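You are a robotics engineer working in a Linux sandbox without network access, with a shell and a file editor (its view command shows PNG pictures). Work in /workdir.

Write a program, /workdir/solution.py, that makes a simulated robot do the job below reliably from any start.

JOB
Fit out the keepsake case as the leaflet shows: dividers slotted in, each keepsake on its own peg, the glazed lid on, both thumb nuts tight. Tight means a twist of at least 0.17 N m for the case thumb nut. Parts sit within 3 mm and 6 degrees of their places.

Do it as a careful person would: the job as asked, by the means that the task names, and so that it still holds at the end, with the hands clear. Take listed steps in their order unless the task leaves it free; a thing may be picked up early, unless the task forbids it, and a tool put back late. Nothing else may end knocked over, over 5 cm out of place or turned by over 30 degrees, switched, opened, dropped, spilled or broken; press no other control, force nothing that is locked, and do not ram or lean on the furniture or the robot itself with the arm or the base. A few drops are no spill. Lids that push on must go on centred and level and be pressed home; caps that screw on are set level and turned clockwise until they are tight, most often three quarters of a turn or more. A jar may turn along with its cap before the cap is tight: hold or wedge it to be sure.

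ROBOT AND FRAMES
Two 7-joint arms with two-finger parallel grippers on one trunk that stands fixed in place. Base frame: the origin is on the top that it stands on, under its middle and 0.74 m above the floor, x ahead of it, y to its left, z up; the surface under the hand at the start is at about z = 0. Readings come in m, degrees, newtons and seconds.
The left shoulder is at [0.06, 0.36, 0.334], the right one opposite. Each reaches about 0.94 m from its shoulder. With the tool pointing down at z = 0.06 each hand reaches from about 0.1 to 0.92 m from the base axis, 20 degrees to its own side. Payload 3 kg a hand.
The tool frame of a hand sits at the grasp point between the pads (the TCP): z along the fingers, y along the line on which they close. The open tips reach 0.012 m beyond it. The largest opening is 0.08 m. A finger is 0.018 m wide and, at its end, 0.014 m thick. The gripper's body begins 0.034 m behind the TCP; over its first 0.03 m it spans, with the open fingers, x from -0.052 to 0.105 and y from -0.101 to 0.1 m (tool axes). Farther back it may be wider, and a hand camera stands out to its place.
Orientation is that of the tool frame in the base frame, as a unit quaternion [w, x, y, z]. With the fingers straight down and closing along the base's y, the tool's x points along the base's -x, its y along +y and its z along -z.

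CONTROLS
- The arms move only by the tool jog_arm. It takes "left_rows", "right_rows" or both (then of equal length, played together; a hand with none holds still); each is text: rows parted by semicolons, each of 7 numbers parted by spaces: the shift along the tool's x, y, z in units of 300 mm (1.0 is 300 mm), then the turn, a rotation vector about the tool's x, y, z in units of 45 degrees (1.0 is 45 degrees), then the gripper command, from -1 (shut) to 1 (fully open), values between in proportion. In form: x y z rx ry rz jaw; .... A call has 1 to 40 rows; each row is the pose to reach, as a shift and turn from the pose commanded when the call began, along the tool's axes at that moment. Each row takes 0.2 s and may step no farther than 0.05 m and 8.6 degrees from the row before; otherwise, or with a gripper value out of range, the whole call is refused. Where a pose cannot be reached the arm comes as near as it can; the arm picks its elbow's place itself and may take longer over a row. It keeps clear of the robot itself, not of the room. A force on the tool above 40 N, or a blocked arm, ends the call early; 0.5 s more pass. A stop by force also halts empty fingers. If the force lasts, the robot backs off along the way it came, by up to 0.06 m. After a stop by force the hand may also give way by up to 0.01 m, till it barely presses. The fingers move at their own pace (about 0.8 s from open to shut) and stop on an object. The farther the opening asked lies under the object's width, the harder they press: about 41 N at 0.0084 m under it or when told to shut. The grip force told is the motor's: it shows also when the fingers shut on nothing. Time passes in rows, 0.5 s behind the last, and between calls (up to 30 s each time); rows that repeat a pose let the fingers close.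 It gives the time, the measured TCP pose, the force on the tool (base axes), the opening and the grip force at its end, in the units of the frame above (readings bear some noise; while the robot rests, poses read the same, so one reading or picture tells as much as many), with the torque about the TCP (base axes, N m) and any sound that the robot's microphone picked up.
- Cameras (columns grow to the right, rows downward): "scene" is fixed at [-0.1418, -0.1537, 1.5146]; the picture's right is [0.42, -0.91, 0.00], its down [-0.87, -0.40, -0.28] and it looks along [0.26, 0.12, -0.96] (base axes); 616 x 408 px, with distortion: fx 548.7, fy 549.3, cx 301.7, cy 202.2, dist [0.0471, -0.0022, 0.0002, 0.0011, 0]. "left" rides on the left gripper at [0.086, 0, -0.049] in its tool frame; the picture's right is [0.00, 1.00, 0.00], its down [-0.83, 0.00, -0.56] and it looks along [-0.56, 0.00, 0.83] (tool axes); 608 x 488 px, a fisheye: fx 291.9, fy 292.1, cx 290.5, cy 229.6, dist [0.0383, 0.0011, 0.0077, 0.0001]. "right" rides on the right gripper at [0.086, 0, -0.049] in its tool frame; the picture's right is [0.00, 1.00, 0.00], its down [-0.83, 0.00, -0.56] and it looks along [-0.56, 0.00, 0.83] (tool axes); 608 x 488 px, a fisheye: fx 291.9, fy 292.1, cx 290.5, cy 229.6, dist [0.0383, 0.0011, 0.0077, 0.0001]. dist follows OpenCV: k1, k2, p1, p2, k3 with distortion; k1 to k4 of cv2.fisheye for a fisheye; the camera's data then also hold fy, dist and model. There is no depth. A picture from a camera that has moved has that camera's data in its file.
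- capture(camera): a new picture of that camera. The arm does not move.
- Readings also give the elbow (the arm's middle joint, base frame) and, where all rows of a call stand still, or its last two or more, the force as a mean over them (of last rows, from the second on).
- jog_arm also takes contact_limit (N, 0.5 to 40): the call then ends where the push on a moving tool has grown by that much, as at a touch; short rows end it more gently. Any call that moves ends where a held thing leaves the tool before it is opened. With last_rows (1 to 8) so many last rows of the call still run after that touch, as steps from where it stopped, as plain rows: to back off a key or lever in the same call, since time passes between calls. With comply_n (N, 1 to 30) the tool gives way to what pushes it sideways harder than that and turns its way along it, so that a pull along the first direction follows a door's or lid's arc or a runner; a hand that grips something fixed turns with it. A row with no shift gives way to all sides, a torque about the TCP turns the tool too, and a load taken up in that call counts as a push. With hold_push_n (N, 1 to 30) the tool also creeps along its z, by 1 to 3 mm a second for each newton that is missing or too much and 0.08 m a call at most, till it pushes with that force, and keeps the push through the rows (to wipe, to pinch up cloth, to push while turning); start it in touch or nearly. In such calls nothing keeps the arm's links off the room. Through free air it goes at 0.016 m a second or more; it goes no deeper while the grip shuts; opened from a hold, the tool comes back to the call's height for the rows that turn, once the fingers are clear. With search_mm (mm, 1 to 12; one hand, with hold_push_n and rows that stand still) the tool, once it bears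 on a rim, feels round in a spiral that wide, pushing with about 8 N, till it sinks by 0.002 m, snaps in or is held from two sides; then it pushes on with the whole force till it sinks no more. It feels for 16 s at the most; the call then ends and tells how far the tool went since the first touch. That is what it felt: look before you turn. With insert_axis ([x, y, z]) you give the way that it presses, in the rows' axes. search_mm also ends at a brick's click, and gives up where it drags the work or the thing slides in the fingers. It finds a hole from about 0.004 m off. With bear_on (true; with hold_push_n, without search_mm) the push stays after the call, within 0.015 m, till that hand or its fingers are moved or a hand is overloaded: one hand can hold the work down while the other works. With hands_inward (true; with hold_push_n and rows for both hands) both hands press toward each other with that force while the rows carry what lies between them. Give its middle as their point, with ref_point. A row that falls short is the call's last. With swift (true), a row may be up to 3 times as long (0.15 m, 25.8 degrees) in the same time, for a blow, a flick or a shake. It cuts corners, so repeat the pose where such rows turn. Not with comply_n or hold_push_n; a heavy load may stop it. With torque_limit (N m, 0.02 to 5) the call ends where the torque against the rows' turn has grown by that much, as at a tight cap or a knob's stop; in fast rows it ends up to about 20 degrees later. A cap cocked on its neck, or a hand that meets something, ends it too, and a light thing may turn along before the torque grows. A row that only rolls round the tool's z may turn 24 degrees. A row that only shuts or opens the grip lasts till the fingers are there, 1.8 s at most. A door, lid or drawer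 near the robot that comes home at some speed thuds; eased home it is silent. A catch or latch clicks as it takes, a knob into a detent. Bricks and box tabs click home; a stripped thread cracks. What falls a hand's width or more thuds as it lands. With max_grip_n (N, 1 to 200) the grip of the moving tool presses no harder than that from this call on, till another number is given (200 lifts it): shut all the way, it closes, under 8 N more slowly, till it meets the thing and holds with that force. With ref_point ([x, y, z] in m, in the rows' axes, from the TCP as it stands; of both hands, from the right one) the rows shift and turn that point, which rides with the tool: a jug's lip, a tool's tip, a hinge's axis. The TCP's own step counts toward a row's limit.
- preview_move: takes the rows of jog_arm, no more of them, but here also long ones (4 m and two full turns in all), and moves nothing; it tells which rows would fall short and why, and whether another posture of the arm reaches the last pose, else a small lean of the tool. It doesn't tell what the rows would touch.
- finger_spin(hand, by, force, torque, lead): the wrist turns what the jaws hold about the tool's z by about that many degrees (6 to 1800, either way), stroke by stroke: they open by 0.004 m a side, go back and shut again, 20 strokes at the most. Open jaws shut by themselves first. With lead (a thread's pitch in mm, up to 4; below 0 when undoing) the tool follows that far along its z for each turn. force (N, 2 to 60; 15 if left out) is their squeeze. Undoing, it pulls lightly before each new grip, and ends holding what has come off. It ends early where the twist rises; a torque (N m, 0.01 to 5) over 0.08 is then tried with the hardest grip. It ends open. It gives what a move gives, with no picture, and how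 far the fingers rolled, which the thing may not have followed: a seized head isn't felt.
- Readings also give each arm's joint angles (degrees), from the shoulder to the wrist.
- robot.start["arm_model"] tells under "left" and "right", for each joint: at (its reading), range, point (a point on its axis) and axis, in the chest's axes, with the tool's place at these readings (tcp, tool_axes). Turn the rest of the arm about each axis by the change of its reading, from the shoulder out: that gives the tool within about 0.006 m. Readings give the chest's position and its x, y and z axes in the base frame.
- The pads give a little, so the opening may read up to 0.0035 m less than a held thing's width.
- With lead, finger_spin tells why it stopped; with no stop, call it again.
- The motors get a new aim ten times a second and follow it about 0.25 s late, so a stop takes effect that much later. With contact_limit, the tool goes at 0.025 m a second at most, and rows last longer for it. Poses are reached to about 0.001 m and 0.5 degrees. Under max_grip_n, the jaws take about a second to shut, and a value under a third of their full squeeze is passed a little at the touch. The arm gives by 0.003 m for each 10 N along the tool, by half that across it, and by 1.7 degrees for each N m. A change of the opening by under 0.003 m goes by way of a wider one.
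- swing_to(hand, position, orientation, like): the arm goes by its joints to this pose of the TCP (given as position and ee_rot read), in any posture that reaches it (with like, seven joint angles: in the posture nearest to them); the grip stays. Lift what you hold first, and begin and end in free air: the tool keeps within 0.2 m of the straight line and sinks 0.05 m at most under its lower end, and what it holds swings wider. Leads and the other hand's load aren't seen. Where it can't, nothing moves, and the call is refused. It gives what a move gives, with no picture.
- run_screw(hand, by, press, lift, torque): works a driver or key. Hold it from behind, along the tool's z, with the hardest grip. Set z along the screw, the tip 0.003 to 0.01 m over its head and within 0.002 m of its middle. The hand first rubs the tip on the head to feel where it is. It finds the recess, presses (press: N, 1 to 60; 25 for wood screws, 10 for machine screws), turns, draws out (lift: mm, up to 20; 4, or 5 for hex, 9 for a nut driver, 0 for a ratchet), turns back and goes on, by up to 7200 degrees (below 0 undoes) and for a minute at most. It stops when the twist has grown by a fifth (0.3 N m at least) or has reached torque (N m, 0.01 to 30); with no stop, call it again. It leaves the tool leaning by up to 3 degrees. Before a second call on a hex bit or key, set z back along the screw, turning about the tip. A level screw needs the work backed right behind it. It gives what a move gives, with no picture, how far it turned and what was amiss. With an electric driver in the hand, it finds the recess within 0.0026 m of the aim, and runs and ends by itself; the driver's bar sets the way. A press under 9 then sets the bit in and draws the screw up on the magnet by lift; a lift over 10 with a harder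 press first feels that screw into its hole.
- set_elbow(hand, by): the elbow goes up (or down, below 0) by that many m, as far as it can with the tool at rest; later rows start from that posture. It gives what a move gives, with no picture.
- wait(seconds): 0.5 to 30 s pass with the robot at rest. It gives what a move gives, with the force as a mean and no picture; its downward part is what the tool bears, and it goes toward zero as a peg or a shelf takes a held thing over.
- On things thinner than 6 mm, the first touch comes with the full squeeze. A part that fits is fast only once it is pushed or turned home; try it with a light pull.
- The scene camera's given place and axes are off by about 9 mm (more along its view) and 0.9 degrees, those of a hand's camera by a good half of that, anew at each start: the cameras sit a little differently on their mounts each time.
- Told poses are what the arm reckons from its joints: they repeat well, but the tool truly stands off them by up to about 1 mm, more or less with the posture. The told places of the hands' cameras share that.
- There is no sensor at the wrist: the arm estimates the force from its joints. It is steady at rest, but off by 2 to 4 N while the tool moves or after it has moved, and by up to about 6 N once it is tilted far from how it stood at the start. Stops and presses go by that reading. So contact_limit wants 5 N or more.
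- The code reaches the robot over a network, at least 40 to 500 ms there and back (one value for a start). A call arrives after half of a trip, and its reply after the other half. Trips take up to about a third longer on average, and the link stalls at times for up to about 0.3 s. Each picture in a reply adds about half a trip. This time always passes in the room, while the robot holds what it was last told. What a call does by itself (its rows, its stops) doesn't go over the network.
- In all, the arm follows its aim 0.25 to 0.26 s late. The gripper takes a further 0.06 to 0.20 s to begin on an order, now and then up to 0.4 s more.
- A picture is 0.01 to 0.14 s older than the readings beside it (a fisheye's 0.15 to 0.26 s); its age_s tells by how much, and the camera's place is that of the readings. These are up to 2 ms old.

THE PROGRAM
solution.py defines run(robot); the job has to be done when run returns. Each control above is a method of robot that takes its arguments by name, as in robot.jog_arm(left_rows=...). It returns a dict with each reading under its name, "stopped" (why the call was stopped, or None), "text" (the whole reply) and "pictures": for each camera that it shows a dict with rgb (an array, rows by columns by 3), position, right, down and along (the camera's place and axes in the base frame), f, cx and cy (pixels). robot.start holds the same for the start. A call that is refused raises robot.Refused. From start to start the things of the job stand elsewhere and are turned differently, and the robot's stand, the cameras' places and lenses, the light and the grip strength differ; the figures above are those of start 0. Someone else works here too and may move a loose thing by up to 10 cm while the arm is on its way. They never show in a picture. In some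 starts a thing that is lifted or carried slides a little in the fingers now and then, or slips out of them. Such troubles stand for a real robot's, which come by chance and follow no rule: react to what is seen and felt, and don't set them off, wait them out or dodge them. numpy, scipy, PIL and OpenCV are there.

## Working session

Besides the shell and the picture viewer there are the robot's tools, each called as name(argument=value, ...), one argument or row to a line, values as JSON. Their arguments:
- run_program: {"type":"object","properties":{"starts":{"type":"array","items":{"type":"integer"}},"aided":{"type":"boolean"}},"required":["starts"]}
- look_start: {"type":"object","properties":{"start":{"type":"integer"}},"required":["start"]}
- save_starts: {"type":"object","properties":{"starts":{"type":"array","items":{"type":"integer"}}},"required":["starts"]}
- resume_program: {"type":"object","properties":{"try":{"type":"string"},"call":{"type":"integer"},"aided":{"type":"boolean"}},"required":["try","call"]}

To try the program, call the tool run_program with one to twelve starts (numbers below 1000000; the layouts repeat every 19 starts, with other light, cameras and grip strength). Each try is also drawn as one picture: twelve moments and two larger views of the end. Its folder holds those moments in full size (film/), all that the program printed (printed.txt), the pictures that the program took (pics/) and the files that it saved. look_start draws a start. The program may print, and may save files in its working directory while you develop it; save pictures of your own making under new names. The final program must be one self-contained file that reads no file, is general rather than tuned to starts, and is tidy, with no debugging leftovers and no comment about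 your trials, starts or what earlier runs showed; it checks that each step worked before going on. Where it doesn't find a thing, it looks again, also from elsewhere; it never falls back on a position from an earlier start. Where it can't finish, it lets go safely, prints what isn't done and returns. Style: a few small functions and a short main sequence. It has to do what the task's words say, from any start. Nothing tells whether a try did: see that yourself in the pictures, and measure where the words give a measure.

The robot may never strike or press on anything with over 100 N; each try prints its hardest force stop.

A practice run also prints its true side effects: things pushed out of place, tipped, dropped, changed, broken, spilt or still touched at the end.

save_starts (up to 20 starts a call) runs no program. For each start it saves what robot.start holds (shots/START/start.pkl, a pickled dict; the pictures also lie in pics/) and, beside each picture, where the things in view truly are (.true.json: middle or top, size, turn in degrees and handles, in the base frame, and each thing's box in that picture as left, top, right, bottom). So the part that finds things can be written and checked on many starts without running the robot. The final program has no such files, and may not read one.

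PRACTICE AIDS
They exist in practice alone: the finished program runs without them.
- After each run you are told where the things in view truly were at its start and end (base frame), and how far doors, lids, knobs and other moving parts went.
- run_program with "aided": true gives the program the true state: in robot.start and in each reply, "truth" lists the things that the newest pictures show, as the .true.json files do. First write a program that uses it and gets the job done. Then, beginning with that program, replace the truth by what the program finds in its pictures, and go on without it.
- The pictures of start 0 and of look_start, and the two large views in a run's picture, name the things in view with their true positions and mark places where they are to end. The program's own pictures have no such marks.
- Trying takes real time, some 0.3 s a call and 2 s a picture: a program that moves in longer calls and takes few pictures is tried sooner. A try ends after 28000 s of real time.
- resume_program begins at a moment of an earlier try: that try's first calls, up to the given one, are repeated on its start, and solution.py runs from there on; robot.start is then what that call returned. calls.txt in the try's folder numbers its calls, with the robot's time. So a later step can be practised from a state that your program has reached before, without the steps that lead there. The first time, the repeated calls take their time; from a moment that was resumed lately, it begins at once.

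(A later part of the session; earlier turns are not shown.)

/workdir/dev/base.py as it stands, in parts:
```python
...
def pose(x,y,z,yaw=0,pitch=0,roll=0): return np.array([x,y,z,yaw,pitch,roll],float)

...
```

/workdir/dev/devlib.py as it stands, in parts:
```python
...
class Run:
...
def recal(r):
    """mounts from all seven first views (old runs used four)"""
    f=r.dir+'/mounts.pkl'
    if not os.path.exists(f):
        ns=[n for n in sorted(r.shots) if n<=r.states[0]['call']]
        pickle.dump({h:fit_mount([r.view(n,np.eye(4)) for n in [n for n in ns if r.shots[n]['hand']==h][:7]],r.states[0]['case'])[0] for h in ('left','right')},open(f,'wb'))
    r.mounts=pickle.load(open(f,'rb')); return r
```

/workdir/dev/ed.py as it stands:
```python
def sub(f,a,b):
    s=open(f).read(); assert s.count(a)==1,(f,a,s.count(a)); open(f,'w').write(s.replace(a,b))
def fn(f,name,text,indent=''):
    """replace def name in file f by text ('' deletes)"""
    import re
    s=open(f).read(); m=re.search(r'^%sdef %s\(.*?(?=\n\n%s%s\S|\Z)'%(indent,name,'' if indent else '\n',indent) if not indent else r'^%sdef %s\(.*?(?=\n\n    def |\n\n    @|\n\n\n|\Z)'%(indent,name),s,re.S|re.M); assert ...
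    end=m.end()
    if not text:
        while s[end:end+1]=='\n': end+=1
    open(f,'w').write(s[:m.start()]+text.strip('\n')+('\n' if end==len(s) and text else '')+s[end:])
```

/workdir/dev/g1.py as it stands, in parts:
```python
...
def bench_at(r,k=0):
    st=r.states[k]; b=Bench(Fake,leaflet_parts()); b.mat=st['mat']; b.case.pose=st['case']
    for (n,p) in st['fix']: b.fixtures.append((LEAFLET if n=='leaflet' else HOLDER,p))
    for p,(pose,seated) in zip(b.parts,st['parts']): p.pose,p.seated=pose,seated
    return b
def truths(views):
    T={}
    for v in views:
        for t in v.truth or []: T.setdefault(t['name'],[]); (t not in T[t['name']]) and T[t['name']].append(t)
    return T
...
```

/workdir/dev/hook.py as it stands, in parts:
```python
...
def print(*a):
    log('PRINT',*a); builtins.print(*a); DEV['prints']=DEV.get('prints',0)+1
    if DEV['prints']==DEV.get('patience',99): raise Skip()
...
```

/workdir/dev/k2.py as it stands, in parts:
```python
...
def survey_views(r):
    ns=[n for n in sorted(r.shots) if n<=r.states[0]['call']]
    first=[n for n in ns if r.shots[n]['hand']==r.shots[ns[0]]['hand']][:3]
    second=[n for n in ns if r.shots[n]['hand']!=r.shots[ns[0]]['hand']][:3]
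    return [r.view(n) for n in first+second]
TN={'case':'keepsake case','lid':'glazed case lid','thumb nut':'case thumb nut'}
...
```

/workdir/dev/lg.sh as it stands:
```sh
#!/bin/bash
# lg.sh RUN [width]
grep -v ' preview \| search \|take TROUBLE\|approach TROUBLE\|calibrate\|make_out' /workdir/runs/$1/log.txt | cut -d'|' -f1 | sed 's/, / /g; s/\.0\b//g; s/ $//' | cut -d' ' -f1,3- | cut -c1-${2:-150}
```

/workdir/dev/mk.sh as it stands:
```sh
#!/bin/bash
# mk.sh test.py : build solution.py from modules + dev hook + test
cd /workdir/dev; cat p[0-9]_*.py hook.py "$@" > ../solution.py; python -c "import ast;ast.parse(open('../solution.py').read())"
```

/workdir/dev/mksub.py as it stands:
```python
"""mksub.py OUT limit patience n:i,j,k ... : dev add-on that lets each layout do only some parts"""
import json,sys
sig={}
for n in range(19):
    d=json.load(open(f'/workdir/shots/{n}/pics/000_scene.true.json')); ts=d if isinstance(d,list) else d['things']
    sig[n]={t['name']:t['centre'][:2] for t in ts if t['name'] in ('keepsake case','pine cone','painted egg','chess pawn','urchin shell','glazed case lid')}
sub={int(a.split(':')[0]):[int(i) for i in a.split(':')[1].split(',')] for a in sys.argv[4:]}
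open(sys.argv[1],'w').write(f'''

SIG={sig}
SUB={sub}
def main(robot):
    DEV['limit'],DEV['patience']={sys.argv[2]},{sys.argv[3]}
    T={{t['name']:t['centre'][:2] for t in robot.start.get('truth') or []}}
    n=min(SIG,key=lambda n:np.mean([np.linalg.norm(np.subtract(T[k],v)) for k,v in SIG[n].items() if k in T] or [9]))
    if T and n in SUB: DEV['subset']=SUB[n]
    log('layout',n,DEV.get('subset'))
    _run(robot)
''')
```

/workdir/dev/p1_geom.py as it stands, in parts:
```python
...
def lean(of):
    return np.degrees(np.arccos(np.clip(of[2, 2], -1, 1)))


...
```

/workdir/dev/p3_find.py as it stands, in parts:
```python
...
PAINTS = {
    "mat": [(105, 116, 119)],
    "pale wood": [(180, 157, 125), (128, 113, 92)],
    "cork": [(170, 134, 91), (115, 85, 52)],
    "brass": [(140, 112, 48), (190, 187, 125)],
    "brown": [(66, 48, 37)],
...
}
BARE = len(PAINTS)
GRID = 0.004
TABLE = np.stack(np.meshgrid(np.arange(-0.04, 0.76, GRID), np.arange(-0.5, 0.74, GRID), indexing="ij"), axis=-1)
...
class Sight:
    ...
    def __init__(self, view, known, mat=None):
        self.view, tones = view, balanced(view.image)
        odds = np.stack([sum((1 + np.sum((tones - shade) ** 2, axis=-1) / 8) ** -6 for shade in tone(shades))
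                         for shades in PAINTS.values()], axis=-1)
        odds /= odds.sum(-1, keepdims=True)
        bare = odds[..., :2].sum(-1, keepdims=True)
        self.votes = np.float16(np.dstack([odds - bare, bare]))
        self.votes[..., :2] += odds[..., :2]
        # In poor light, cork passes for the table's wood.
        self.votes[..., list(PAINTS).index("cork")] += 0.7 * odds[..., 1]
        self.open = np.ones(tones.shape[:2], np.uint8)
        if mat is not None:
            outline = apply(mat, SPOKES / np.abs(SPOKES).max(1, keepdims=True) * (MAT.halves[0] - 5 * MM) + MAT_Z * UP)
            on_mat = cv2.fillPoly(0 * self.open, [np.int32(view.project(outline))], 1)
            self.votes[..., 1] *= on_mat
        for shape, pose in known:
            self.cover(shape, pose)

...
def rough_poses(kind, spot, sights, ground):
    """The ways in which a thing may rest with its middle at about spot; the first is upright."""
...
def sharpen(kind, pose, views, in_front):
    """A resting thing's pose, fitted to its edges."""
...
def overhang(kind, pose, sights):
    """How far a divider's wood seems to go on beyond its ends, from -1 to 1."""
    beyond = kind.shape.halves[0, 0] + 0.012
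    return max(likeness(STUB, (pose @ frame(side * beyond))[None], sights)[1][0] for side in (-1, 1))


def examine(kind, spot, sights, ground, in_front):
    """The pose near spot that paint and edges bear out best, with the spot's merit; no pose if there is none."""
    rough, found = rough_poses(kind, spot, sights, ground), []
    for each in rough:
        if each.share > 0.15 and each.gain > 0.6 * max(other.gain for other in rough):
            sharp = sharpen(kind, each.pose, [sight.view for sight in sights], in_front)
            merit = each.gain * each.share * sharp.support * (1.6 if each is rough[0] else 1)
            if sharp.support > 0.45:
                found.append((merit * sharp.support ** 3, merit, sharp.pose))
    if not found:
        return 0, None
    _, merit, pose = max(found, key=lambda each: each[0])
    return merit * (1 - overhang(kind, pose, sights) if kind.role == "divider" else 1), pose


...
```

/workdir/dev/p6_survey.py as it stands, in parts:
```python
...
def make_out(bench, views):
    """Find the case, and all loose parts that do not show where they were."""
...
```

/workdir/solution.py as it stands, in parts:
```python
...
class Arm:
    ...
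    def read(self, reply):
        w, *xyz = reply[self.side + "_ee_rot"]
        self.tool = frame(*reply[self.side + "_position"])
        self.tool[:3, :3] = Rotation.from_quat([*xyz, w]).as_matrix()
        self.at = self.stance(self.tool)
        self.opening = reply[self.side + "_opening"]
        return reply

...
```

View /tmp/a.png

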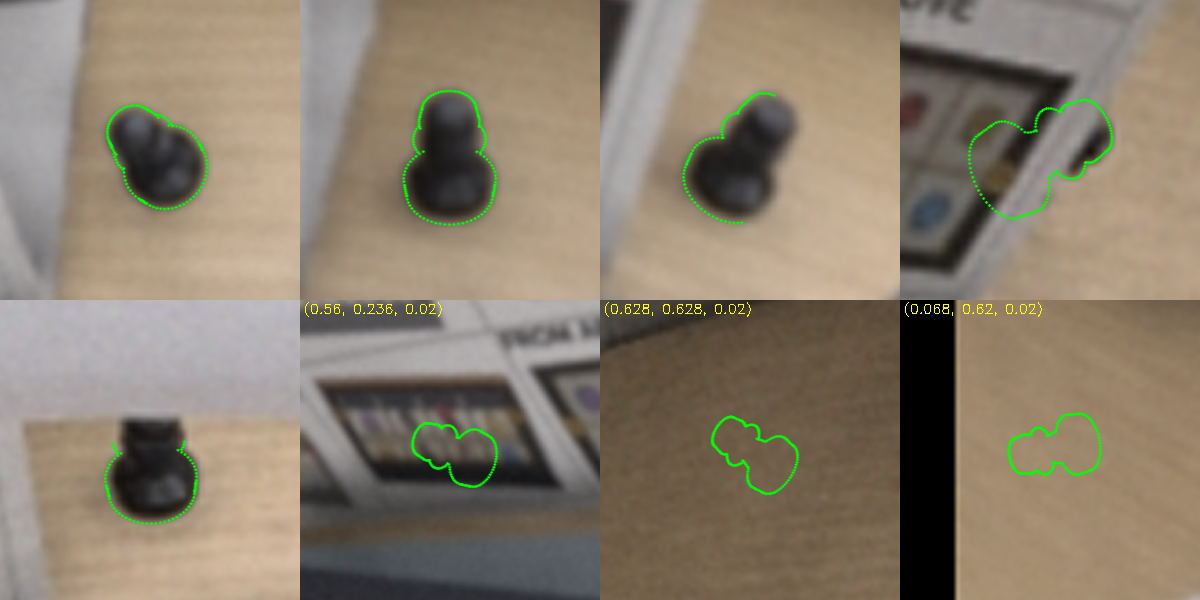

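```bash
cd /workdir/dev; export OMP_NUM_THREADS=1 OPENBLAS_NUM_THREADS=1; python - <<'EOF'
from ed import *
f='p3_find.py'
sub(f,'''        # In poor light, cork passes for the table's wood.
        self.votes[..., list(PAINTS).index("cork")] += 0.7 * odds[..., 1]
''','''        for paint, passes_for in LOOKALIKES.items():
            self.votes[..., list(PAINTS).index(paint)] += 0.7 * odds[..., list(PAINTS).index(passes_for)]
''')
sub(f,'''BARE = len(PAINTS)
''','''LOOKALIKES = {"cork": "pale wood", "black": "brown"}
BARE = len(PAINTS)
''')
fn(f,'examine','''
def examine(kind, spot, sights, ground, in_front):
    """The pose near spot that paint and edges bear out best, with its merit; no pose if there is none."""
    rough, found = rough_poses(kind, spot, sights, ground), [(0, None)]
    for each in rough:
        if each.share > 0.15 and each.gain > 0.6 * max(other.gain for other in rough):
            sharp = sharpen(kind, each.pose, [sight.view for sight in sights], in_front)
            merit = each.gain * each.share * sharp.support ** 4 * (1.6 if each is rough[0] else 1)
            if kind.role == "divider":
                merit *= 1 - overhang(kind, sharp.pose, sights)
            found.append((merit * (sharp.support > 0.45), sharp.pose))
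    return max(found, key=lambda each: each[0])
''')
EOF
cat > k3.py <<'EOF'
from k2 import *
import devlib
_ex=devlib.examine; LOGS=[]
def ex(kind,*a):
    r=_ex(kind,*a); LOGS.append((kind.name,r[0])); return r
devlib.examine=ex
def test(name,quiet=False):
    r=recal(Run(name)); b=bench_at(r); b.fixtures=b.fixtures[:3]; b.mat=None; views=survey_views(r); T=truths(views)
    for p in b.parts: p.pose=None
    LOGS.clear(); t0=time.process_time(); make_out(b,views); out=[]
    for p in b.parts:
        ts=T.get(TN.get(p.name,p.name))
        if p.pose is None: out.append('%s NONE'%p.name); continue
        c=(p.pose@p.kind.middle)[:3,3]
        if not ts: out.append('%s no truth'%p.name); continue
        t=min(ts,key=lambda t:np.linalg.norm(c-t['centre'])); e=np.linalg.norm(c[:2]-t['centre'][:2])*1e3
        if e>3.5 or abs(lean(p.pose)-t['tilt'])>12: out.append('%s d%.0f tilt %d/%d'%(p.name,e,lean(p.pose),t['tilt']))
    close=[]; seen={}
    for i in range(0,len(LOGS),4):
        kn=LOGS[i][0]; m=sorted((x[1] for x in LOGS[i:i+4]),reverse=True); seen[kn]=seen.get(kn,0)+1
        if seen[kn]=={'short divider':3,'thumb nut':2}.get(kn,1) and m[1]>0.25*m[0]: close.append('%s %.3f/%.3f'%(kn,m[0],m[1]))
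    print(name,'cpu %.0f'%(time.process_time()-t0),out,close,flush=True)
if __name__=='__main__':
    for name in sys.argv[1:]: test(name)
EOF
R="022_start18 022_start20 022_start22 022_start23 022_start24 022_start25 022_start26 022_start27 022_start28 021_start0 021_start1 021_start4 021_start6 021_start7"
echo $R | tr ' ' '\n' | xargs -P2 -n7 python k3.py
```

```text
022_start18 cpu 34 [] []
022_start27 cpu 36 [] []
022_start28 cpu 37 [] ['lid 0.137/0.129']
022_start20 cpu 39 [] []
021_start0 cpu 34 [] []
022_start22 cpu 36 [] ['lid 0.092/0.090']
022_start23 cpu 35 [] []
021_start1 cpu 44 ['urchin shell d2 tilt 23/0'] []
022_start24 cpu 42 ['thumb nut d1 tilt 0/24'] ['lid 0.147/0.116']
021_start4 cpu 38 [] []
022_start25 cpu 35 [] ['lid 0.137/0.122']
021_start6 cpu 38 [] ['lid 0.128/0.114', 'chess pawn 0.014/0.005']
022_start26 cpu 36 ['thread reel d4 tilt 94/90'] []
021_start7 cpu 36 [] ['lid 0.136/0.037']
```

```bash
cd /workdir/dev; python mksub.py s1.py 750 4 1:0,1,5,9 13:5,12,13,14 15:4,5,6,11 7:0,1,2,3,6,11 4:9,10,12 3:4,7,9,12; ./mk.sh s1.py; python -c "import ast;ast.parse(open('../solution.py').read())"; cp p[0-9]_*.py bak/025/
```

```text
(no output)
```

run_program(
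  starts=[39,32,34,45,42,41],
  aided=true,
)

```text
start 39: the program ran to its end; ended at 750 s after 413 calls; force stops 0; side effects: none; picture: runs/025_start39/film.png
truly, at the start (base frame, m): keepsake case middle [0.407, 0.215, 0.046], turned -90.0 degrees; long divider middle [0.289, 0.215, 0.022], turned -90.0 degrees; short divider middle [0.242, 0.295, 0.022], turned -90.0 degrees; short divider middle [0.242, 0.135, 0.022], turned -90.0 degrees; short divider middle [0.197, 0.215, 0.022], turned -90.0 degrees; urchin shell middle [0.177, 0.061, 0.02], turned -147.0 degrees; pine cone middle [0.256, -0.163, 0.011], turned -4.0 degrees; thread reel middle [0.336, -0.019, 0.025], turned -112.0 degrees; table bell middle [0.601, -0.055, 0.018], turned 38.0 degrees; bottle cork middle [0.394, -0.127, 0.027], turned -153.0 degrees; toy lighthouse middle [0.462, -0.033, 0.028], turned 38.0 degrees; painted egg middle [0.503, -0.128, 0.026], turned 119.0 degrees; glazed case lid middle [0.347, 0.475, 0.017], turned 0.0 degrees; case thumb nut middle [0.383, -0.037, 0.014], turned 80.0 degrees; case thumb nut middle [0.252, -0.08, 0.014], turned -105.0 degrees; keepsake leaflet middle [0.63, 0.215, 0.133], turned -90.0 degrees
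truly, at the end (base frame, m): keepsake case middle [0.405, 0.217, 0.046], turned -89.0 degrees; long divider middle [0.405, 0.218, 0.03], turned -89.0 degrees; short divider middle [0.404, 0.28, 0.03], turned -179.0 degrees; short divider middle [0.242, 0.135, 0.022], turned -90.0 degrees; short divider middle [0.197, 0.215, 0.022], turned -90.0 degrees; urchin shell middle [0.177, 0.061, 0.02], turned -147.0 degrees; pine cone middle [0.436, 0.249, 0.036], turned 103.0 degrees; thread reel middle [0.336, -0.019, 0.025], turned -112.0 degrees; table bell middle [0.601, -0.055, 0.018], turned 38.0 degrees; bottle cork middle [0.394, -0.127, 0.027], turned -153.0 degrees; chess pawn middle [0.058, 0.069, 0.019], turned 176.0 degrees; toy lighthouse middle [0.462, -0.033, 0.028], turned 38.0 degrees; painted egg middle [0.503, -0.128, 0.026], turned 119.0 degrees; glazed case lid middle [0.347, 0.475, 0.017], turned 0.0 degrees; case thumb nut middle [0.383, -0.037, 0.014], turned 80.0 degrees; case thumb nut middle [0.252, -0.08, 0.014], turned -105.0 degrees
pine cone: it does not sit in its place
DEV ABORT

start 32: the program ran to its end; ended at 758 s after 389 calls; force stops 0; side effects: none; picture: runs/025_start32/film.png
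truly, at the start (base frame, m): keepsake case middle [0.407, 0.165, 0.046], turned -90.0 degrees; long divider middle [0.289, 0.165, 0.022], turned -90.0 degrees; short divider middle [0.242, 0.245, 0.022], turned -90.0 degrees; short divider middle [0.242, 0.085, 0.022], turned -90.0 degrees; short divider middle [0.197, 0.165, 0.022], turned -90.0 degrees; urchin shell middle [0.18, -0.008, 0.02], turned 90.0 degrees; pine cone middle [0.059, 0.061, 0.019], turned -43.0 degrees; thread reel middle [0.348, -0.054, 0.025], turned 9.0 degrees; table bell middle [0.515, -0.114, 0.027], turned 95.0 degrees; bottle cork middle [0.466, -0.008, 0.027], turned 96.0 degrees; chess pawn middle [0.2, -0.154, 0.028], turned 45.0 degrees; toy lighthouse middle [0.249, -0.218, 0.019], turned 138.0 degrees; painted egg middle [0.123, 0.111, 0.017], turned 7.0 degrees; glazed case lid middle [0.294, 0.449, 0.017], turned 173.0 degrees; case thumb nut middle [0.103, 0.249, 0.005], turned -17.0 degrees; case thumb nut middle [0.165, -0.217, 0.005], turned 144.0 degrees
truly, at the end (base frame, m): keepsake case middle [0.411, 0.151, 0.046], turned -91.0 degrees; long divider middle [0.289, 0.165, 0.022], turned -90.0 degrees; short divider middle [0.242, 0.245, 0.022], turned -90.0 degrees; short divider middle [0.242, 0.085, 0.022], turned -90.0 degrees; short divider middle [0.197, 0.165, 0.022], turned -90.0 degrees; urchin shell middle [0.18, -0.008, 0.02], turned 90.0 degrees; pine cone middle [0.059, 0.061, 0.019], turned -43.0 degrees; thread reel middle [0.348, -0.054, 0.025], turned 9.0 degrees; table bell middle [0.515, -0.114, 0.027], turned 95.0 degrees; bottle cork middle [0.466, -0.008, 0.027], turned 96.0 degrees; chess pawn middle [0.2, -0.154, 0.028], turned 45.0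 degrees; toy lighthouse middle [0.249, -0.218, 0.019], turned 138.0 degrees; painted egg middle [0.123, 0.111, 0.017], turned 7.0 degrees; glazed case lid middle [0.343, 0.412, 0.017], turned 172.0 degrees; case thumb nut middle [0.103, 0.249, 0.005], turned -17.0 degrees; case thumb nut middle [0.165, -0.217, 0.005], turned 144.0 degrees
pine cone: the left hand did not get through
pine cone: the left hand did not get through
pine cone: the left hand did not get through
pine cone: the left hand did not get through
lid: it does not go in
lid: it does not go in
lid: the right hand did not get through
lid: it found no way there; nothing moved
The hand does not come free: it found no way there; nothing moved
thumb nut: no hand finds room to get there
thumb nut: no hand finds room to get there
thumb nut: no hand finds room to get there
thumb nut: no hand finds room to get there
DEV ABORT

start 34: the program ran to its end; ended at 751 s after 411 calls; force stops 0; side effects: none; picture: runs/025_start34/film.png
truly, at the start (base frame, m): keepsake case middle [0.357, 0.065, 0.046], turned -90.0 degrees; long divider middle [0.239, 0.065, 0.022], turned -90.0 degrees; short divider middle [0.192, 0.145, 0.022], turned -90.0 degrees; short divider middle [0.192, -0.015, 0.022], turned -90.0 degrees; short divider middle [0.147, 0.065, 0.022], turned -90.0 degrees; urchin shell middle [0.267, -0.154, 0.02], turned -15.0 degrees; pine cone middle [0.204, -0.317, 0.011], turned -15.0 degrees; thread reel middle [0.132, -0.249, 0.025], turned -1.0 degrees; table bell middle [0.423, -0.353, 0.018], turned -163.0 degrees; bottle cork middle [0.359, -0.271, 0.027], turned -170.0 degrees; chess pawn middle [0.052, -0.08, 0.019], turned 139.0 degrees; toy lighthouse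 middle [0.338, -0.209, 0.028], turned 21.0 degrees; painted egg middle [0.522, -0.259, 0.017], turned -50.0 degrees; glazed case lid middle [0.264, 0.41, 0.017], turned -58.0 degrees; case thumb nut middle [0.316, -0.325, 0.005], turned 125.0 degrees; case thumb nut middle [0.077, 0.196, 0.005], turned 146.0 degrees
truly, at the end (base frame, m): keepsake case middle [0.36, 0.069, 0.046], turned -90.0 degrees; long divider middle [0.239, 0.065, 0.022], turned -90.0 degrees; short divider middle [0.192, 0.145, 0.022], turned -90.0 degrees; short divider middle [0.192, -0.015, 0.022], turned -90.0 degrees; short divider middle [0.147, 0.065, 0.022], turned -90.0 degrees; urchin shell middle [0.391, 0.161, 0.028], turned 30.0 degrees; pine cone middle [0.204, -0.317, 0.011], turned -15.0 degrees; thread reel middle [0.132, -0.249, 0.025], turned -1.0 degrees; table bell middle [0.423, -0.353, 0.018], turned -163.0 degrees; bottle cork middle [0.359, -0.271, 0.027], turned -170.0 degrees; chess pawn middle [0.052, -0.08, 0.019], turned 139.0 degrees; toy lighthouse middle [0.338, -0.209, 0.028], turned 21.0 degrees; painted egg middle [0.522, -0.259, 0.017], turned -50.0 degrees; glazed case lid middle [0.264, 0.41, 0.017], turned -58.0 degrees; case thumb nut middle [0.316, -0.325, 0.005], turned 125.0 degrees; case thumb nut middle [0.077, 0.196, 0.005], turned 146.0 degrees
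urchin shell: it does not sit in its place
urchin shell: it is nowhere to be seen
DEV ABORT

start 45: the program ran to its end; ended at 751 s after 405 calls; force stops 0; side effects: none; picture: runs/025_start45/film.png
truly, at the start (base frame, m): keepsake case middle [0.407, 0.215, 0.046], turned -90.0 degrees; long divider middle [0.289, 0.215, 0.022], turned -90.0 degrees; short divider middle [0.242, 0.295, 0.022], turned -90.0 degrees; short divider middle [0.242, 0.135, 0.022], turned -90.0 degrees; short divider middle [0.197, 0.215, 0.022], turned -90.0 degrees; urchin shell middle [0.589, -0.084, 0.011], turned -168.0 degrees; pine cone middle [0.265, -0.128, 0.028], turned 176.0 degrees; thread reel middle [0.127, -0.027, 0.013], turned -101.0 degrees; table bell middle [0.247, -0.172, 0.018], turned -100.0 degrees; bottle cork middle [0.185, -0.133, 0.027], turned -91.0 degrees; chess pawn middle [0.22, 0.035, 0.028], turned 51.0 degrees; toy lighthouse middle [0.515, -0.119, 0.028], turned 159.0 degrees; painted egg middle [0.152, 0.25, 0.017], turned -76.0 degrees; glazed case lid middle [0.386, 0.544, 0.017], turned -64.0 degrees; case thumb nut middle [0.118, -0.113, 0.005], turned -60.0 degrees; case thumb nut middle [0.09, 0.214, 0.005], turned -16.0 degrees
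truly, at the end (base frame, m): keepsake case middle [0.406, 0.214, 0.046], turned -90.0 degrees; long divider middle [0.407, 0.214, 0.03], turned -90.0 degrees; short divider middle [0.407, 0.215, 0.03], turned 0.0 degrees; short divider middle [0.406, 0.276, 0.03], turned 0.0 degrees; short divider middle [0.407, 0.152, 0.03], turned -180.0 degrees; urchin shell middle [0.589, -0.084, 0.011], turned -168.0 degrees; pine cone middle [0.265, -0.128, 0.028], turned 176.0 degrees; thread reel middle [0.438, 0.184, 0.033], turned -4.0 degrees; table bell middle [0.247, -0.172, 0.018], turned -100.0 degrees; bottle cork middle [0.185, -0.133, 0.027], turned -91.0 degrees; chess pawn middle [0.22, 0.035, 0.028], turned 51.0 degrees; toy lighthouse middle [0.515, -0.119, 0.028], turned 159.0 degrees; painted egg middle [0.152, 0.25, 0.017], turned -76.0 degrees; glazed case lid middle [0.386, 0.544, 0.017], turned -64.0 degrees; case thumb nut middle [0.118, -0.113, 0.005], turned -60.0 degrees; case thumb nut middle [0.09, 0.214, 0.005], turned -16.0 degrees
long divider: it does not go in
thread reel: it is not where it was
thread reel: it slipped out of the fingers
DEV ABORT

start 42: the program ran to its end; ended at 755 s after 403 calls; force stops 0; side effects: kc lid is still touched; picture: runs/025_start42/film.png
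truly, at the start (base frame, m): keepsake case middle [0.4, 0.118, 0.046], turned -90.0 degrees; long divider middle [0.282, 0.117, 0.022], turned -90.0 degrees; short divider middle [0.235, 0.197, 0.022], turned -90.0 degrees; short divider middle [0.236, 0.037, 0.022], turned -90.0 degrees; short divider middle [0.19, 0.117, 0.022], turned -90.0 degrees; urchin shell middle [0.288, -0.12, 0.02], turned -24.0 degrees; pine cone middle [0.226, -0.246, 0.019], turned 101.0 degrees; thread reel middle [0.609, -0.151, 0.016], turned -86.0 degrees; table bell middle [0.267, -0.19, 0.027], turned -67.0 degrees; bottle cork middle [0.497, -0.197, 0.027], turned 5.0 degrees; chess pawn middle [0.126, -0.012, 0.01], turned 109.0 degrees; toy lighthouse middle [0.29, -0.268, 0.011], turned 178.0 degrees; painted egg middle [0.378, -0.262, 0.017], turned -126.0 degrees; glazed case lid middle [0.288, 0.401, 0.017], turned -167.0 degrees; case thumb nut middle [0.089, 0.159, 0.005], turned -177.0 degrees; case thumb nut middle [0.091, -0.114, 0.005], turned 21.0 degrees
truly, at the end (base frame, m): keepsake case middle [0.398, 0.095, 0.046], turned -90.0 degrees; long divider middle [0.282, 0.117, 0.022], turned -90.0 degrees; short divider middle [0.235, 0.197, 0.022], turned -90.0 degrees; short divider middle [0.236, 0.037, 0.022], turned -90.0 degrees; short divider middle [0.19, 0.117, 0.022], turned -90.0 degrees; urchin shell middle [0.288, -0.12, 0.02], turned -24.0 degrees; pine cone middle [0.226, -0.246, 0.019], turned 101.0 degrees; thread reel middle [0.609, -0.151, 0.016], turned -86.0 degrees; table bell middle [0.267, -0.19, 0.027], turned -67.0 degrees; bottle cork middle [0.497, -0.197, 0.027], turned 5.0 degrees; chess pawn middle [0.367, 0.126, 0.036],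 turned -49.0 degrees; toy lighthouse middle [0.368, 0.064, 0.036], turned -109.0 degrees; painted egg middle [0.378, -0.262, 0.017], turned -126.0 degrees; glazed case lid middle [0.4, 0.116, 0.084], turned -90.0 degrees; case thumb nut middle [0.089, 0.159, 0.005], turned -177.0 degrees; case thumb nut middle [0.091, -0.114, 0.005], turned 21.0 degrees
toy lighthouse: the right hand did not get through
The hand does not come free: the right hand did not get through
lid: it does not go in
DEV ABORT

start 41: the program ran to its end; ended at 465 s after 242 calls; force stops 0; side effects: none; picture: runs/025_start41/film.png
truly, at the start (base frame, m): keepsake case middle [0.407, 0.115, 0.046], turned -90.0 degrees; long divider middle [0.289, 0.115, 0.022], turned -90.0 degrees; short divider middle [0.242, 0.195, 0.022], turned -90.0 degrees; short divider middle [0.242, 0.035, 0.022], turned -90.0 degrees; short divider middle [0.197, 0.115, 0.022], turned -90.0 degrees; urchin shell middle [0.508, -0.154, 0.02], turned -78.0 degrees; pine cone middle [0.139, -0.051, 0.019], turned -170.0 degrees; thread reel middle [0.349, -0.228, 0.025], turned 172.0 degrees; table bell middle [0.472, -0.252, 0.022], turned 12.0 degrees; bottle cork middle [0.276, -0.265, 0.018], turned -54.0 degrees; chess pawn middle [0.175, -0.278, 0.019], turned -83.0 degrees; toy lighthouse middle [0.234, -0.059, 0.028], turned -145.0 degrees; painted egg middle [0.12, 0.031, 0.017], turned 102.0 degrees; glazed case lid middle [0.304, 0.354, 0.017], turned 2.0 degrees; case thumb nut middle [0.273, -0.131, 0.014], turned -16.0 degrees; case thumb nut middle [0.157, -0.112, 0.005], turned 94.0 degrees
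truly, at the end (base frame, m): keepsake case middle [0.405, 0.115, 0.046], turned -90.0 degrees; long divider middle [0.289, 0.115, 0.022], turned -90.0 degrees; short divider middle [0.242, 0.195, 0.022], turned -90.0 degrees; short divider middle [0.242, 0.035, 0.022], turned -90.0 degrees; short divider middle [0.197, 0.115, 0.022], turned -90.0 degrees; urchin shell middle [0.435, 0.208, 0.028], turned -33.0 degrees; pine cone middle [0.139, -0.051, 0.019], turned -170.0 degrees; thread reel middle [0.349, -0.228, 0.025], turned 172.0 degrees; table bell middle [0.437, 0.022, 0.035], turned 32.0 degrees; bottle cork middle [0.276, -0.265, 0.018], turned -54.0 degrees; chess pawn middle [0.374, 0.146, 0.036], turned -6.0 degrees; toy lighthouse middle [0.234, -0.059, 0.028], turned -145.0 degrees; painted egg middle [0.12, 0.031, 0.017], turned 102.0 degrees; glazed case lid middle [0.406, 0.115, 0.067], turned 91.0 degrees; case thumb nut middle [0.273, -0.131, 0.014], turned -16.0 degrees; case thumb nut middle [0.157, -0.112, 0.005], turned 94.0 degrees
The case is fitted out.
```

```bash
cd /workdir/dev; ./lg.sh 025_start39 170; echo; ./lg.sh 025_start41 170
```

```text
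#0 layout 1 [0 1 5 9]
#64 ===== long divider cpu 49
#69 approach right [288.9 231.2 34.1 89.9 0 -0] direct True
#78 close_in at [288 215 20] err [-0.7 -0.5 -1.7] tilt 0/0
#81 take width 3.4 in hand [-17.6 -0.1 -26.1 -179.7 -0.2 0]
#85 look_at_load change [-0.1 0.1 -0 -0.5 0 0] at [407 215 81] err [-0.8 0.2 -2.3] tilt 0/0
#85 take_aim goal [405.6 231.6 43.1 90.1 -0.2 0.1] case [406 214.3 9 -90] [0.407 0.215 0.046]
#88 lower left -1.5 lag [-0.3 0.6 -1.5 0] F [0.7 0.7 1.3 -0.26 0.04 0.08]
#94 check_seat at [406 214 30] err [0 -0.7 0] tilt 0/0 fit [-0.6 -0.4 -1.6 0.1 0 0.1]
#94 ===== short divider cpu 51
#96 approach right [241.4 260.5 34.3 89.8 0 0] direct True
#105 close_in at [241 295 21] err [-0.7 -0.5 -0.8] tilt 0/0
#108 take width 3.4 in hand [33.5 -0.1 -25.9 179.9 -0.2 0]
#112 look_at_load change [-0.3 0.1 -0 0.1 0 0.1] at [406 276 80] err [0.1 -1.2 -1.2] tilt 0/0
#112 take_aim goal [370.8 275.8 42.7 0.3 -0.1 0.1] case [404.9 214.1 9 -89.8] [0.406 0.215 0.046]
#115 lower left -0.9 lag [-0.2 0.5 -0.9 -0.1] F [0.1 -2.1 5.1 -0.03 0.04 0.09]
#121 check_seat at [405 276 30] err [-0.3 -0.9 0] tilt 0/0 fit [-0 0.3 0 -0.2 -0 0]
#121 ===== pine cone cpu 52
#135 look_closer at [255 -163 11] err [-1 0.1 0.2] tilt 103/103 doubtful False
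#140 approach left [255 -164 14 -91.7 12 -0] direct False
#149 close_in at [256 -162 11] err [0.1 0.7 0.2] tilt 103/103
#152 take width 24.7 in hand [-19.3 0 -3.1 -175.5 88.1 -175.4]
#155 lower left 0.3 lag [0.2 -0.4 0.3 0.2] F [1.5 0 0.2 -0.02 0.14 0.04]
#158 set_down BAD at [240 0 22] err [-16 163 11.5] tilt 88/103
#162 TRUTH-CHANGE pine cone [0.256 -0.163 0.011] -> [0.237 -0.001 0.02] tilt 103
#170 look_closer at [238 -1 20] err [0.6 -0.4 0.1] tilt 102/103 doubtful False
#177 approach left [235.3 -3.1 25.3 -141.5 54 -0] direct False
#186 close_in at [238 -1 20] err [0.8 0.2 -0.1] tilt 103/103
#189 take width 25 in hand [-11.4 3.2 -18.2 -9.2 50.1 2.8]
#192 lower left 0.5 lag [-0.1 -0.1 0.5 0] F [0.2 0.3 0.7 0.11 0.17 0.07]
#195 set_down at [240 0 22] err [3 1 2.5] tilt 88/103
#207 look_closer at [237 -3 20] err [0.8 0.2 -0.1] tilt 101/103 doubtful False
#209 approach left [234.6 -4.5 25.1 -142.7 54 -0] direct False
#218 close_in at [237 -2 20] err [1.1 1 -0.4] tilt 101/103
#221 take width 24.7 in hand [-10.8 -3.3 -17.6 -11.8 45.8 -18.8]
#224 lower left 0.1 lag [0.2 0.2 0.1 -0.2] F [0.8 -0.1 5.3 0.23 0.13 0.03]
#227 set_down BAD at [320 -100 29] err [84 -97 8.9] tilt 13/103
#231 TRUTH-CHANGE pine cone [0.236 -0.003 0.02] -> [0.317 -0.095 0.028] tilt 0
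#239 look_closer at [317 -95 27] err [0.4 -0 -1.2] tilt 0/0 doubtful False
#241 approach left [317.4 -95 33.3 -60 0 0] direct True
#250 close_in at [317 -95 27] err [0.3 0.2 -1.1] tilt 0/0
#253 take width 24.5 in hand [0.2 0 -24.8 60.1 -0.2 -0.1]
#257 look_at_load change [0 0 -0 0 0 0] at [435 245 85] err [-0.5 -0.7 -1.9] tilt 0/2
#257 take_aim goal [435.3 246 41.8 0.6 0.1 -0.1] case [405.5 215 9 -89.5] [0.405 0.215 0.046]
#259 lower left -0.9 lag [0.2 0.2 -0.9 0.1] F [2.9 1 2.3 0.09 0.16 0.15]
#265 TRUTH-CHANGE short divider [0.405 0.277 0.03] -> [0.404 0.28 0.03] tilt 0
#265 TRUTH-CHANGE long divider [0.405 0.215 0.03] -> [0.405 0.218 0.03] tilt 0
#265 check_seat TROUBLE it does not sit in its place 0.59/150
#265 PRINT pine cone: it does not sit in its place
#269 tuck left [-127 57 115 124 -49 89 5] -> [33 -32 -58 127 -28 73 -11]
#413 END cpu 242 rss 372 MB

#0 layout 3 [4 7 9 12]
#65 ===== urchin shell cpu 47
#67 approach left [508.4 -153.1 31.2 -90 -0 0] direct True
#76 close_in at [509 -153 20] err [1.1 0.9 -0] tilt 0/0
#79 take width 28.1 in hand [-0.6 0.1 -22.5 90.3 -0.2 0.3]
#83 look_at_load change [-0 0 0 0 0 -0] at [438 208 78] err [-0.1 0 0.9] tilt 6/7
#83 take_aim goal [437.1 207 39.6 -45 -0.2 6.8] case [407.8 115.2 9 -90] [0.407 0.115 0.046]
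#85 lower left 1.1 lag [-0.3 -0.3 1.1 -0.1] F [-0.4 1.4 2.7 -0.2 0.04 -0.02]
#91 check_seat at [439 208 28] err [-0.2 0.2 0] tilt 0/0 fit [-0.7 -0.1 0.6 0 -0.6 0.2]
#91 ===== table bell cpu 49
#95 TRUTH-CHANGE table bell [0.472 -0.252 0.022] -> [0.411 -0.284 0.018] tilt 0
#108 look_closer at [412 -284 18] err [0.8 0.4 -0.3] tilt 0/0 doubtful False
#113 approach right [411.8 -283.6 32.7 90 0 0] direct True
#122 close_in at [411 -283 17] err [-0.3 0.6 -0.6] tilt 0/0
#125 take width 7.8 in hand [0.2 0 -33.7 -89.8 0.1 0.1]
#131 look_at_load change [0 0 -0 -0 0 -0] at [440 23 86] err [0 1.3 0.3] tilt 0/0
#131 take_aim goal [438 22.6 51 89.9 -0 -0.1] case [407.4 116 9 -90.2] [0.408 0.116 0.046]
#133 lower left 0.5 lag [0.4 -0.1 0.5 -0] F [-0.1 -1 0.2 0.18 0.06 -0.04]
#139 check_seat at [438 23 35] err [-0.9 0.9 0] tilt 0/0 fit [0.2 0.4 -1 0 -0.1 -0.4]
#139 ===== chess pawn cpu 53
#144 approach left [177 -277.4 33 -135 -21 0] direct False
#153 close_in at [175 -279 18] err [0.4 -1.3 -1.4] tilt 0/0
#156 take width 16.3 in hand [-10.7 -0.1 -31.5 133.1 -14.7 15.3]
#159 lower left 0.7 lag [-0.2 0.4 0.7 0.1] F [1.7 -0.9 1 0.18 0.41 -0.05]
#162 set_down BAD at [300 -80 28] err [125 198 9] tilt 0/0
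#166 TRUTH-CHANGE chess pawn [0.175 -0.278 0.019] -> [0.3 -0.079 0.028] tilt 0
#174 look_closer at [301 -79 28] err [0.8 0.4 -0.4] tilt 0/0 doubtful False
#176 approach left [300.8 -78.6 40.6 -105 -0 -0] direct True
#185 close_in at [300 -79 27] err [0.4 -0.2 -1] tilt 0/0
#188 take width 16.3 in hand [0.2 -0.1 -31.7 105.3 0.2 0]
#192 look_at_load change [-0 0 0 0 0 0] at [377 147 85] err [-0.1 -0.6 -0.7] tilt 0/3
#192 take_aim goal [376.5 147.2 48.7 -75.1 0.1 0.2] case [408.2 115.6 9 -90.2] [0.408 0.116 0.046]
#194 lower left 4.8 lag [-0.2 -0.3 4.8 -0.1] F [1.5 0.1 2.1 -0.03 0.19 0.06]
#194 goes_in MISS
#199 look_at_load change [-0 0 0 0 0 0] at [377 147 86] err [-0.6 -0.4 -0.4] tilt 0/2
#199 take_aim goal [376.5 147 48.8 -75.2 0.1 0.3] case [408 115.4 9 -90.2] [0.408 0.116 0.046]
#201 lower left -0.9 lag [0.1 0.1 -0.9 -0] F [-3.2 -2.6 5.2 -0.01 0.03 0.01]
#207 TRUTH-CHANGE keepsake case [0.408 0.116 0.046] -> [0.405 0.115 0.046] tilt 0
#207 TRUTH-CHANGE urchin shell [0.439 0.208 0.028] -> [0.435 0.209 0.028] tilt 0
#207 check_seat at [377 146 36] err [3.2 0.5 0] tilt 0/0 fit [1 -2.4 -0.8 0 -1.2 0.4]
#207 ===== lid cpu 68
#214 approach right [307.1 287.9 26.5 2.5 -0.1 0] direct True
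#223 close_in at [304 355 17] err [-0.1 0.5 -0.2] tilt 0/0
#226 take width 15.9 in hand [-0.5 66 -18 180 -0.2 -0.1]
#230 look_at_load change [0.1 -0.2 -0.7 -0.1 0.1 0.3] at [408 115 99] err [-0.3 0.2 -0.5] tilt 0/0
#230 take_aim goal [471.2 116.3 76.9 90.8 -0.2 0.2] case [404.9 115.2 9 -89.4] [0.405 0.115 0.046]
#233 lower left 0.2 lag [0.4 0.2 0.2 -0.2] F [-1.2 -0.3 5.5 0.06 -0.05 0.05]
#239 check_seat at [405 115 66] err [-1.1 0.2 -1] tilt 0/0 fit [-0.3 0.6 0.6 -0.1 0.1 -0.1]
#239 PRINT The case is fitted out.
#242 END cpu 70 rss 224 MB
```

```bash
cd /workdir/dev; ./lg.sh 025_start32 190
```

```text
#0 layout 13 [5 12 13 14]
#64 ===== pine cone cpu 43
#71 approach left [60.2 61.2 21.6 -165 -12 0] direct False
#74 jog_arm  None ["left hand out of reach approached as far as the arm can: row 3 (row 3: the arm would meet the robot's body; short by 0.017 m and 0 degrees)"]
#74 close_in TROUBLE the left hand did not get through 0.72/148 0.72/148
#74 PRINT pine cone: the left hand did not get through
#92 look_closer at [59 61 18] err [-0.3 0.5 -1.3] tilt 0/0 doubtful False
#98 approach left [59.4 61.6 21.2 -165 -12 -0] direct False
#101 jog_arm  None ["left hand out of reach approached as far as the arm can: row 3 (row 3: the arm would meet the robot's body; short by 0.017 m and 0 degrees)"]
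#101 close_in TROUBLE the left hand did not get through 0.76/152 0.75/152
#101 PRINT pine cone: the left hand did not get through
#119 look_closer at [59 62 18] err [-0.2 0.5 -1.4] tilt 0/0 doubtful False
#125 approach left [59.4 61.7 21 -165 -12 -0] direct False
#128 jog_arm  None ["left hand out of reach approached as far as the arm can: row 2 (row 2: the arm would meet the robot's body; short by 0.014 m and 0 degrees)"]
#128 close_in TROUBLE the left hand did not get through 0.69/150 0.70/150
#128 PRINT pine cone: the left hand did not get through
#146 look_closer at [59 61 18] err [-0.1 0.4 -1.4] tilt 0/0 doubtful False
#152 approach left [59.5 61.6 21 -165 -12 -0] direct False
#155 jog_arm  None ["left hand out of reach approached as far as the arm can: row 3 (row 3: the arm would meet the robot's body; short by 0.017 m and 0 degrees)"]
#155 close_in TROUBLE the left hand did not get through 0.74/149 0.76/149
#155 PRINT pine cone: the left hand did not get through
#155 SKIP pine cone
#157 ===== lid cpu 79
#163 approach right [285.2 383.7 26 172.5 0.3 -0.3] direct True
#172 close_in at [294 449 16] err [-0.4 -0 -0.6] tilt 0/0
#175 take width 15.5 in hand [-0 -66 -17.6 179.8 0.3 -0]
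#179 TRUTH-CHANGE keepsake case [0.407 0.165 0.046] -> [0.411 0.151 0.046] tilt 0
#179 look_at_load change [1.1 -0.1 -0.8 0.5 -6 0.8] at [407 166 99] err [-0.2 0.7 -0.8] tilt 5/5
#179 take_aim goal [346.1 171.2 77.7 88.4 -5.7 1] case [411.7 169.9 9 -91.3] [0.411 0.151 0.046]
#182 lower left 12.2 lag [0.6 0.1 12.2 -0] F [-0.2 -1 -1.1 0.39 -0.04 0.15]
#182 goes_in MISS
#187 look_at_load change [-1.1 0 0.3 -0.5 5.1 0.1] at [411 170 99] err [0.2 1 -0.3] tilt 5/5
#187 take_aim goal [346.1 175 77.5 88.3 -0.6 1.1] case [411.7 172.9 9 -91.8] [0.411 0.151 0.046]
#190 lower left 12.2 lag [-0.4 -0.5 12.2 -0.3] F [-0.2 -1.3 -1.2 0.17 -0.11 0.37]
#190 goes_in MISS
#195 look_at_load change [-1.8 0 0.3 -0 4.8 0.1] at [412 174 99] err [0.1 1.9 -0.5] tilt 4/5
#195 take_aim goal [346.2 173.7 77.6 88.4 4.3 1.1] case [411.9 173.8 9 -91.7] [0.411 0.151 0.046]
#198 lower left 11.7 lag [0.5 0.7 11.7 0.1] F [-0.8 -0.4 -0.2 0.05 -0.12 0.2]
#198 goes_in MISS
#203 look_at_load change [-1 -0 0.2 -0 5 -0.1] at [412 174 99] err [-0.1 1.6 -0.2] tilt 5/5
#203 take_aim goal [346.3 177.3 76.9 88.6 9.3 1.1] case [412 173.3 9 -91.6] [0.411 0.151 0.046]
#206 lower left 12.8 lag [0.1 -0.3 12.8 -0.2] F [-0.6 0.7 -0.2 0.16 -0.34 0.23]
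#206 goes_in MISS
#207 PRINT lid: it does not go in
#212 lower left 0.7 lag [-1 -1.3 0.7 0.3] F [-0.6 0.2 -1.2 0.04 -0.22 0.14]
#215 set_down BAD at [291 450 17] err [-121.1 277.8 -82] tilt 0/5
#222 approach right [282.5 384.4 26.5 172.7 -0 0] direct True
#224 TRUTH-CHANGE glazed case lid [0.412 0.172 0.099] -> [0.294 0.448 0.017] tilt 0
#231 close_in at [294 448 16] err [0.4 -0.1 -0.6] tilt 0/0
#234 take width 15.5 in hand [0.8 -66 -17.6 180 0.3 -0.1]
#238 look_at_load change [1.1 -0.2 -1.9 -0 -4.5 0.2] at [412 172 97] err [0.5 -0.6 -0.4] tilt 4/4
#238 take_aim goal [344.7 173.8 77.6 88.4 -4.2 0.1] case [411.7 173.3 9 -91.6] [0.411 0.151 0.046]
#241 lower left 11.9 lag [0.1 0.7 11.9 -0] F [-0.3 0.3 0.4 -0.24 -0.15 0.29]
#241 goes_in MISS
#246 look_at_load change [-1.6 0.2 1.3 -0 4.8 0.8] at [412 174 99] err [-0.2 0.9 -0.8] tilt 5/5
#246 take_aim goal [348 173.9 77.6 88.6 0.6 1] case [411.7 173.5 9 -91.6] [0.411 0.151 0.046]
#249 lower left 12.4 lag [0.4 0.1 12.4 -0] F [0.7 0 -0.4 0.11 -0.22 0.11]
#249 goes_in MISS
#254 look_at_load change [-1.2 0 0.4 -0 4.9 0.1] at [411 173 98] err [-0.6 0.4 -0.5] tilt 4/5
#254 take_aim goal [346.4 175 77.3 88.3 5.5 1.1] case [412.3 173.9 9 -91.7] [0.411 0.151 0.046]
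#257 lower left 12.2 lag [-0.3 -0.1 12.2 0.1] F [-0.7 -0.2 -0.4 0.21 -0.29 0.38]
#257 goes_in MISS
#262 look_at_load change [-1.7 -0 0.4 -0 5.2 -0.1] at [412 175 99] err [-0.1 1.7 -0.3] tilt 4/5
#262 take_aim goal [346.6 174.2 77.3 88.7 10.7 1.1] case [412.2 173.6 9 -91.5] [0.411 0.151 0.046]
#265 lower left 12.2 lag [-0.2 0.1 12.2 -0.1] F [-1.1 -0.7 2.2 -0.2 -0.13 0.15]
#265 goes_in MISS
#266 PRINT lid: it does not go in
#271 lower left 1.4 lag [-0.8 -1.6 1.4 -0.1] F [0.8 -0.2 -1.6 -0.03 -0.16 0.23]
#274 set_down BAD at [291 449 17] err [-121.1 275.6 -82] tilt 0/5
#281 approach right [282.6 383.2 26.5 172.8 -0 0] direct True
#283 TRUTH-CHANGE glazed case lid [0.412 0.173 0.099] -> [0.294 0.447 0.017] tilt 0
#286 TRUTH-CHANGE glazed case lid [0.294 0.447 0.017] -> [0.342 0.412 0.017] tilt 0
#287 close_in TROUBLE the right hand did not get through 0.88/267 0.88/267 0.66/468 0.41/202
#287 PRINT lid: the right hand did not get through
#326 approach left [351.6 477.7 25.8 -8.1 -0 0] direct True
#335 close_in at [342 412 16] err [0.4 0.4 -0.6] tilt 0/0
#338 take width 15.5 in hand [0 -66 -16.7 -0.2 -0.1 0.1]
#339 PRINT lid: it found no way there; nothing moved
#339 SKIP lid
#342 PRINT The hand does not come free: it found no way there; nothing moved
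#342 ===== thumb nut cpu 95
#345 lower left 1.9 lag [0.8 0.8 1.9 -0.1] F [-0.6 0.7 -0.9 0.03 0.01 -0.03]
#348 set_down at [342 412 17] err [-0 -0 0] tilt 0/0
#374 PRINT thumb nut: no hand finds room to get there
#376 look_closer TROUBLE no hand finds room to get there
#376 PRINT thumb nut: no hand finds room to get there
#378 look_closer TROUBLE no hand finds room to get there
#378 PRINT thumb nut: no hand finds room to get there
#380 look_closer TROUBLE no hand finds room to get there
#380 PRINT thumb nut: no hand finds room to get there
#380 SKIP thumb nut
#382 ===== thumb nut cpu 106
#387 END cpu 106 rss 234 MB
```

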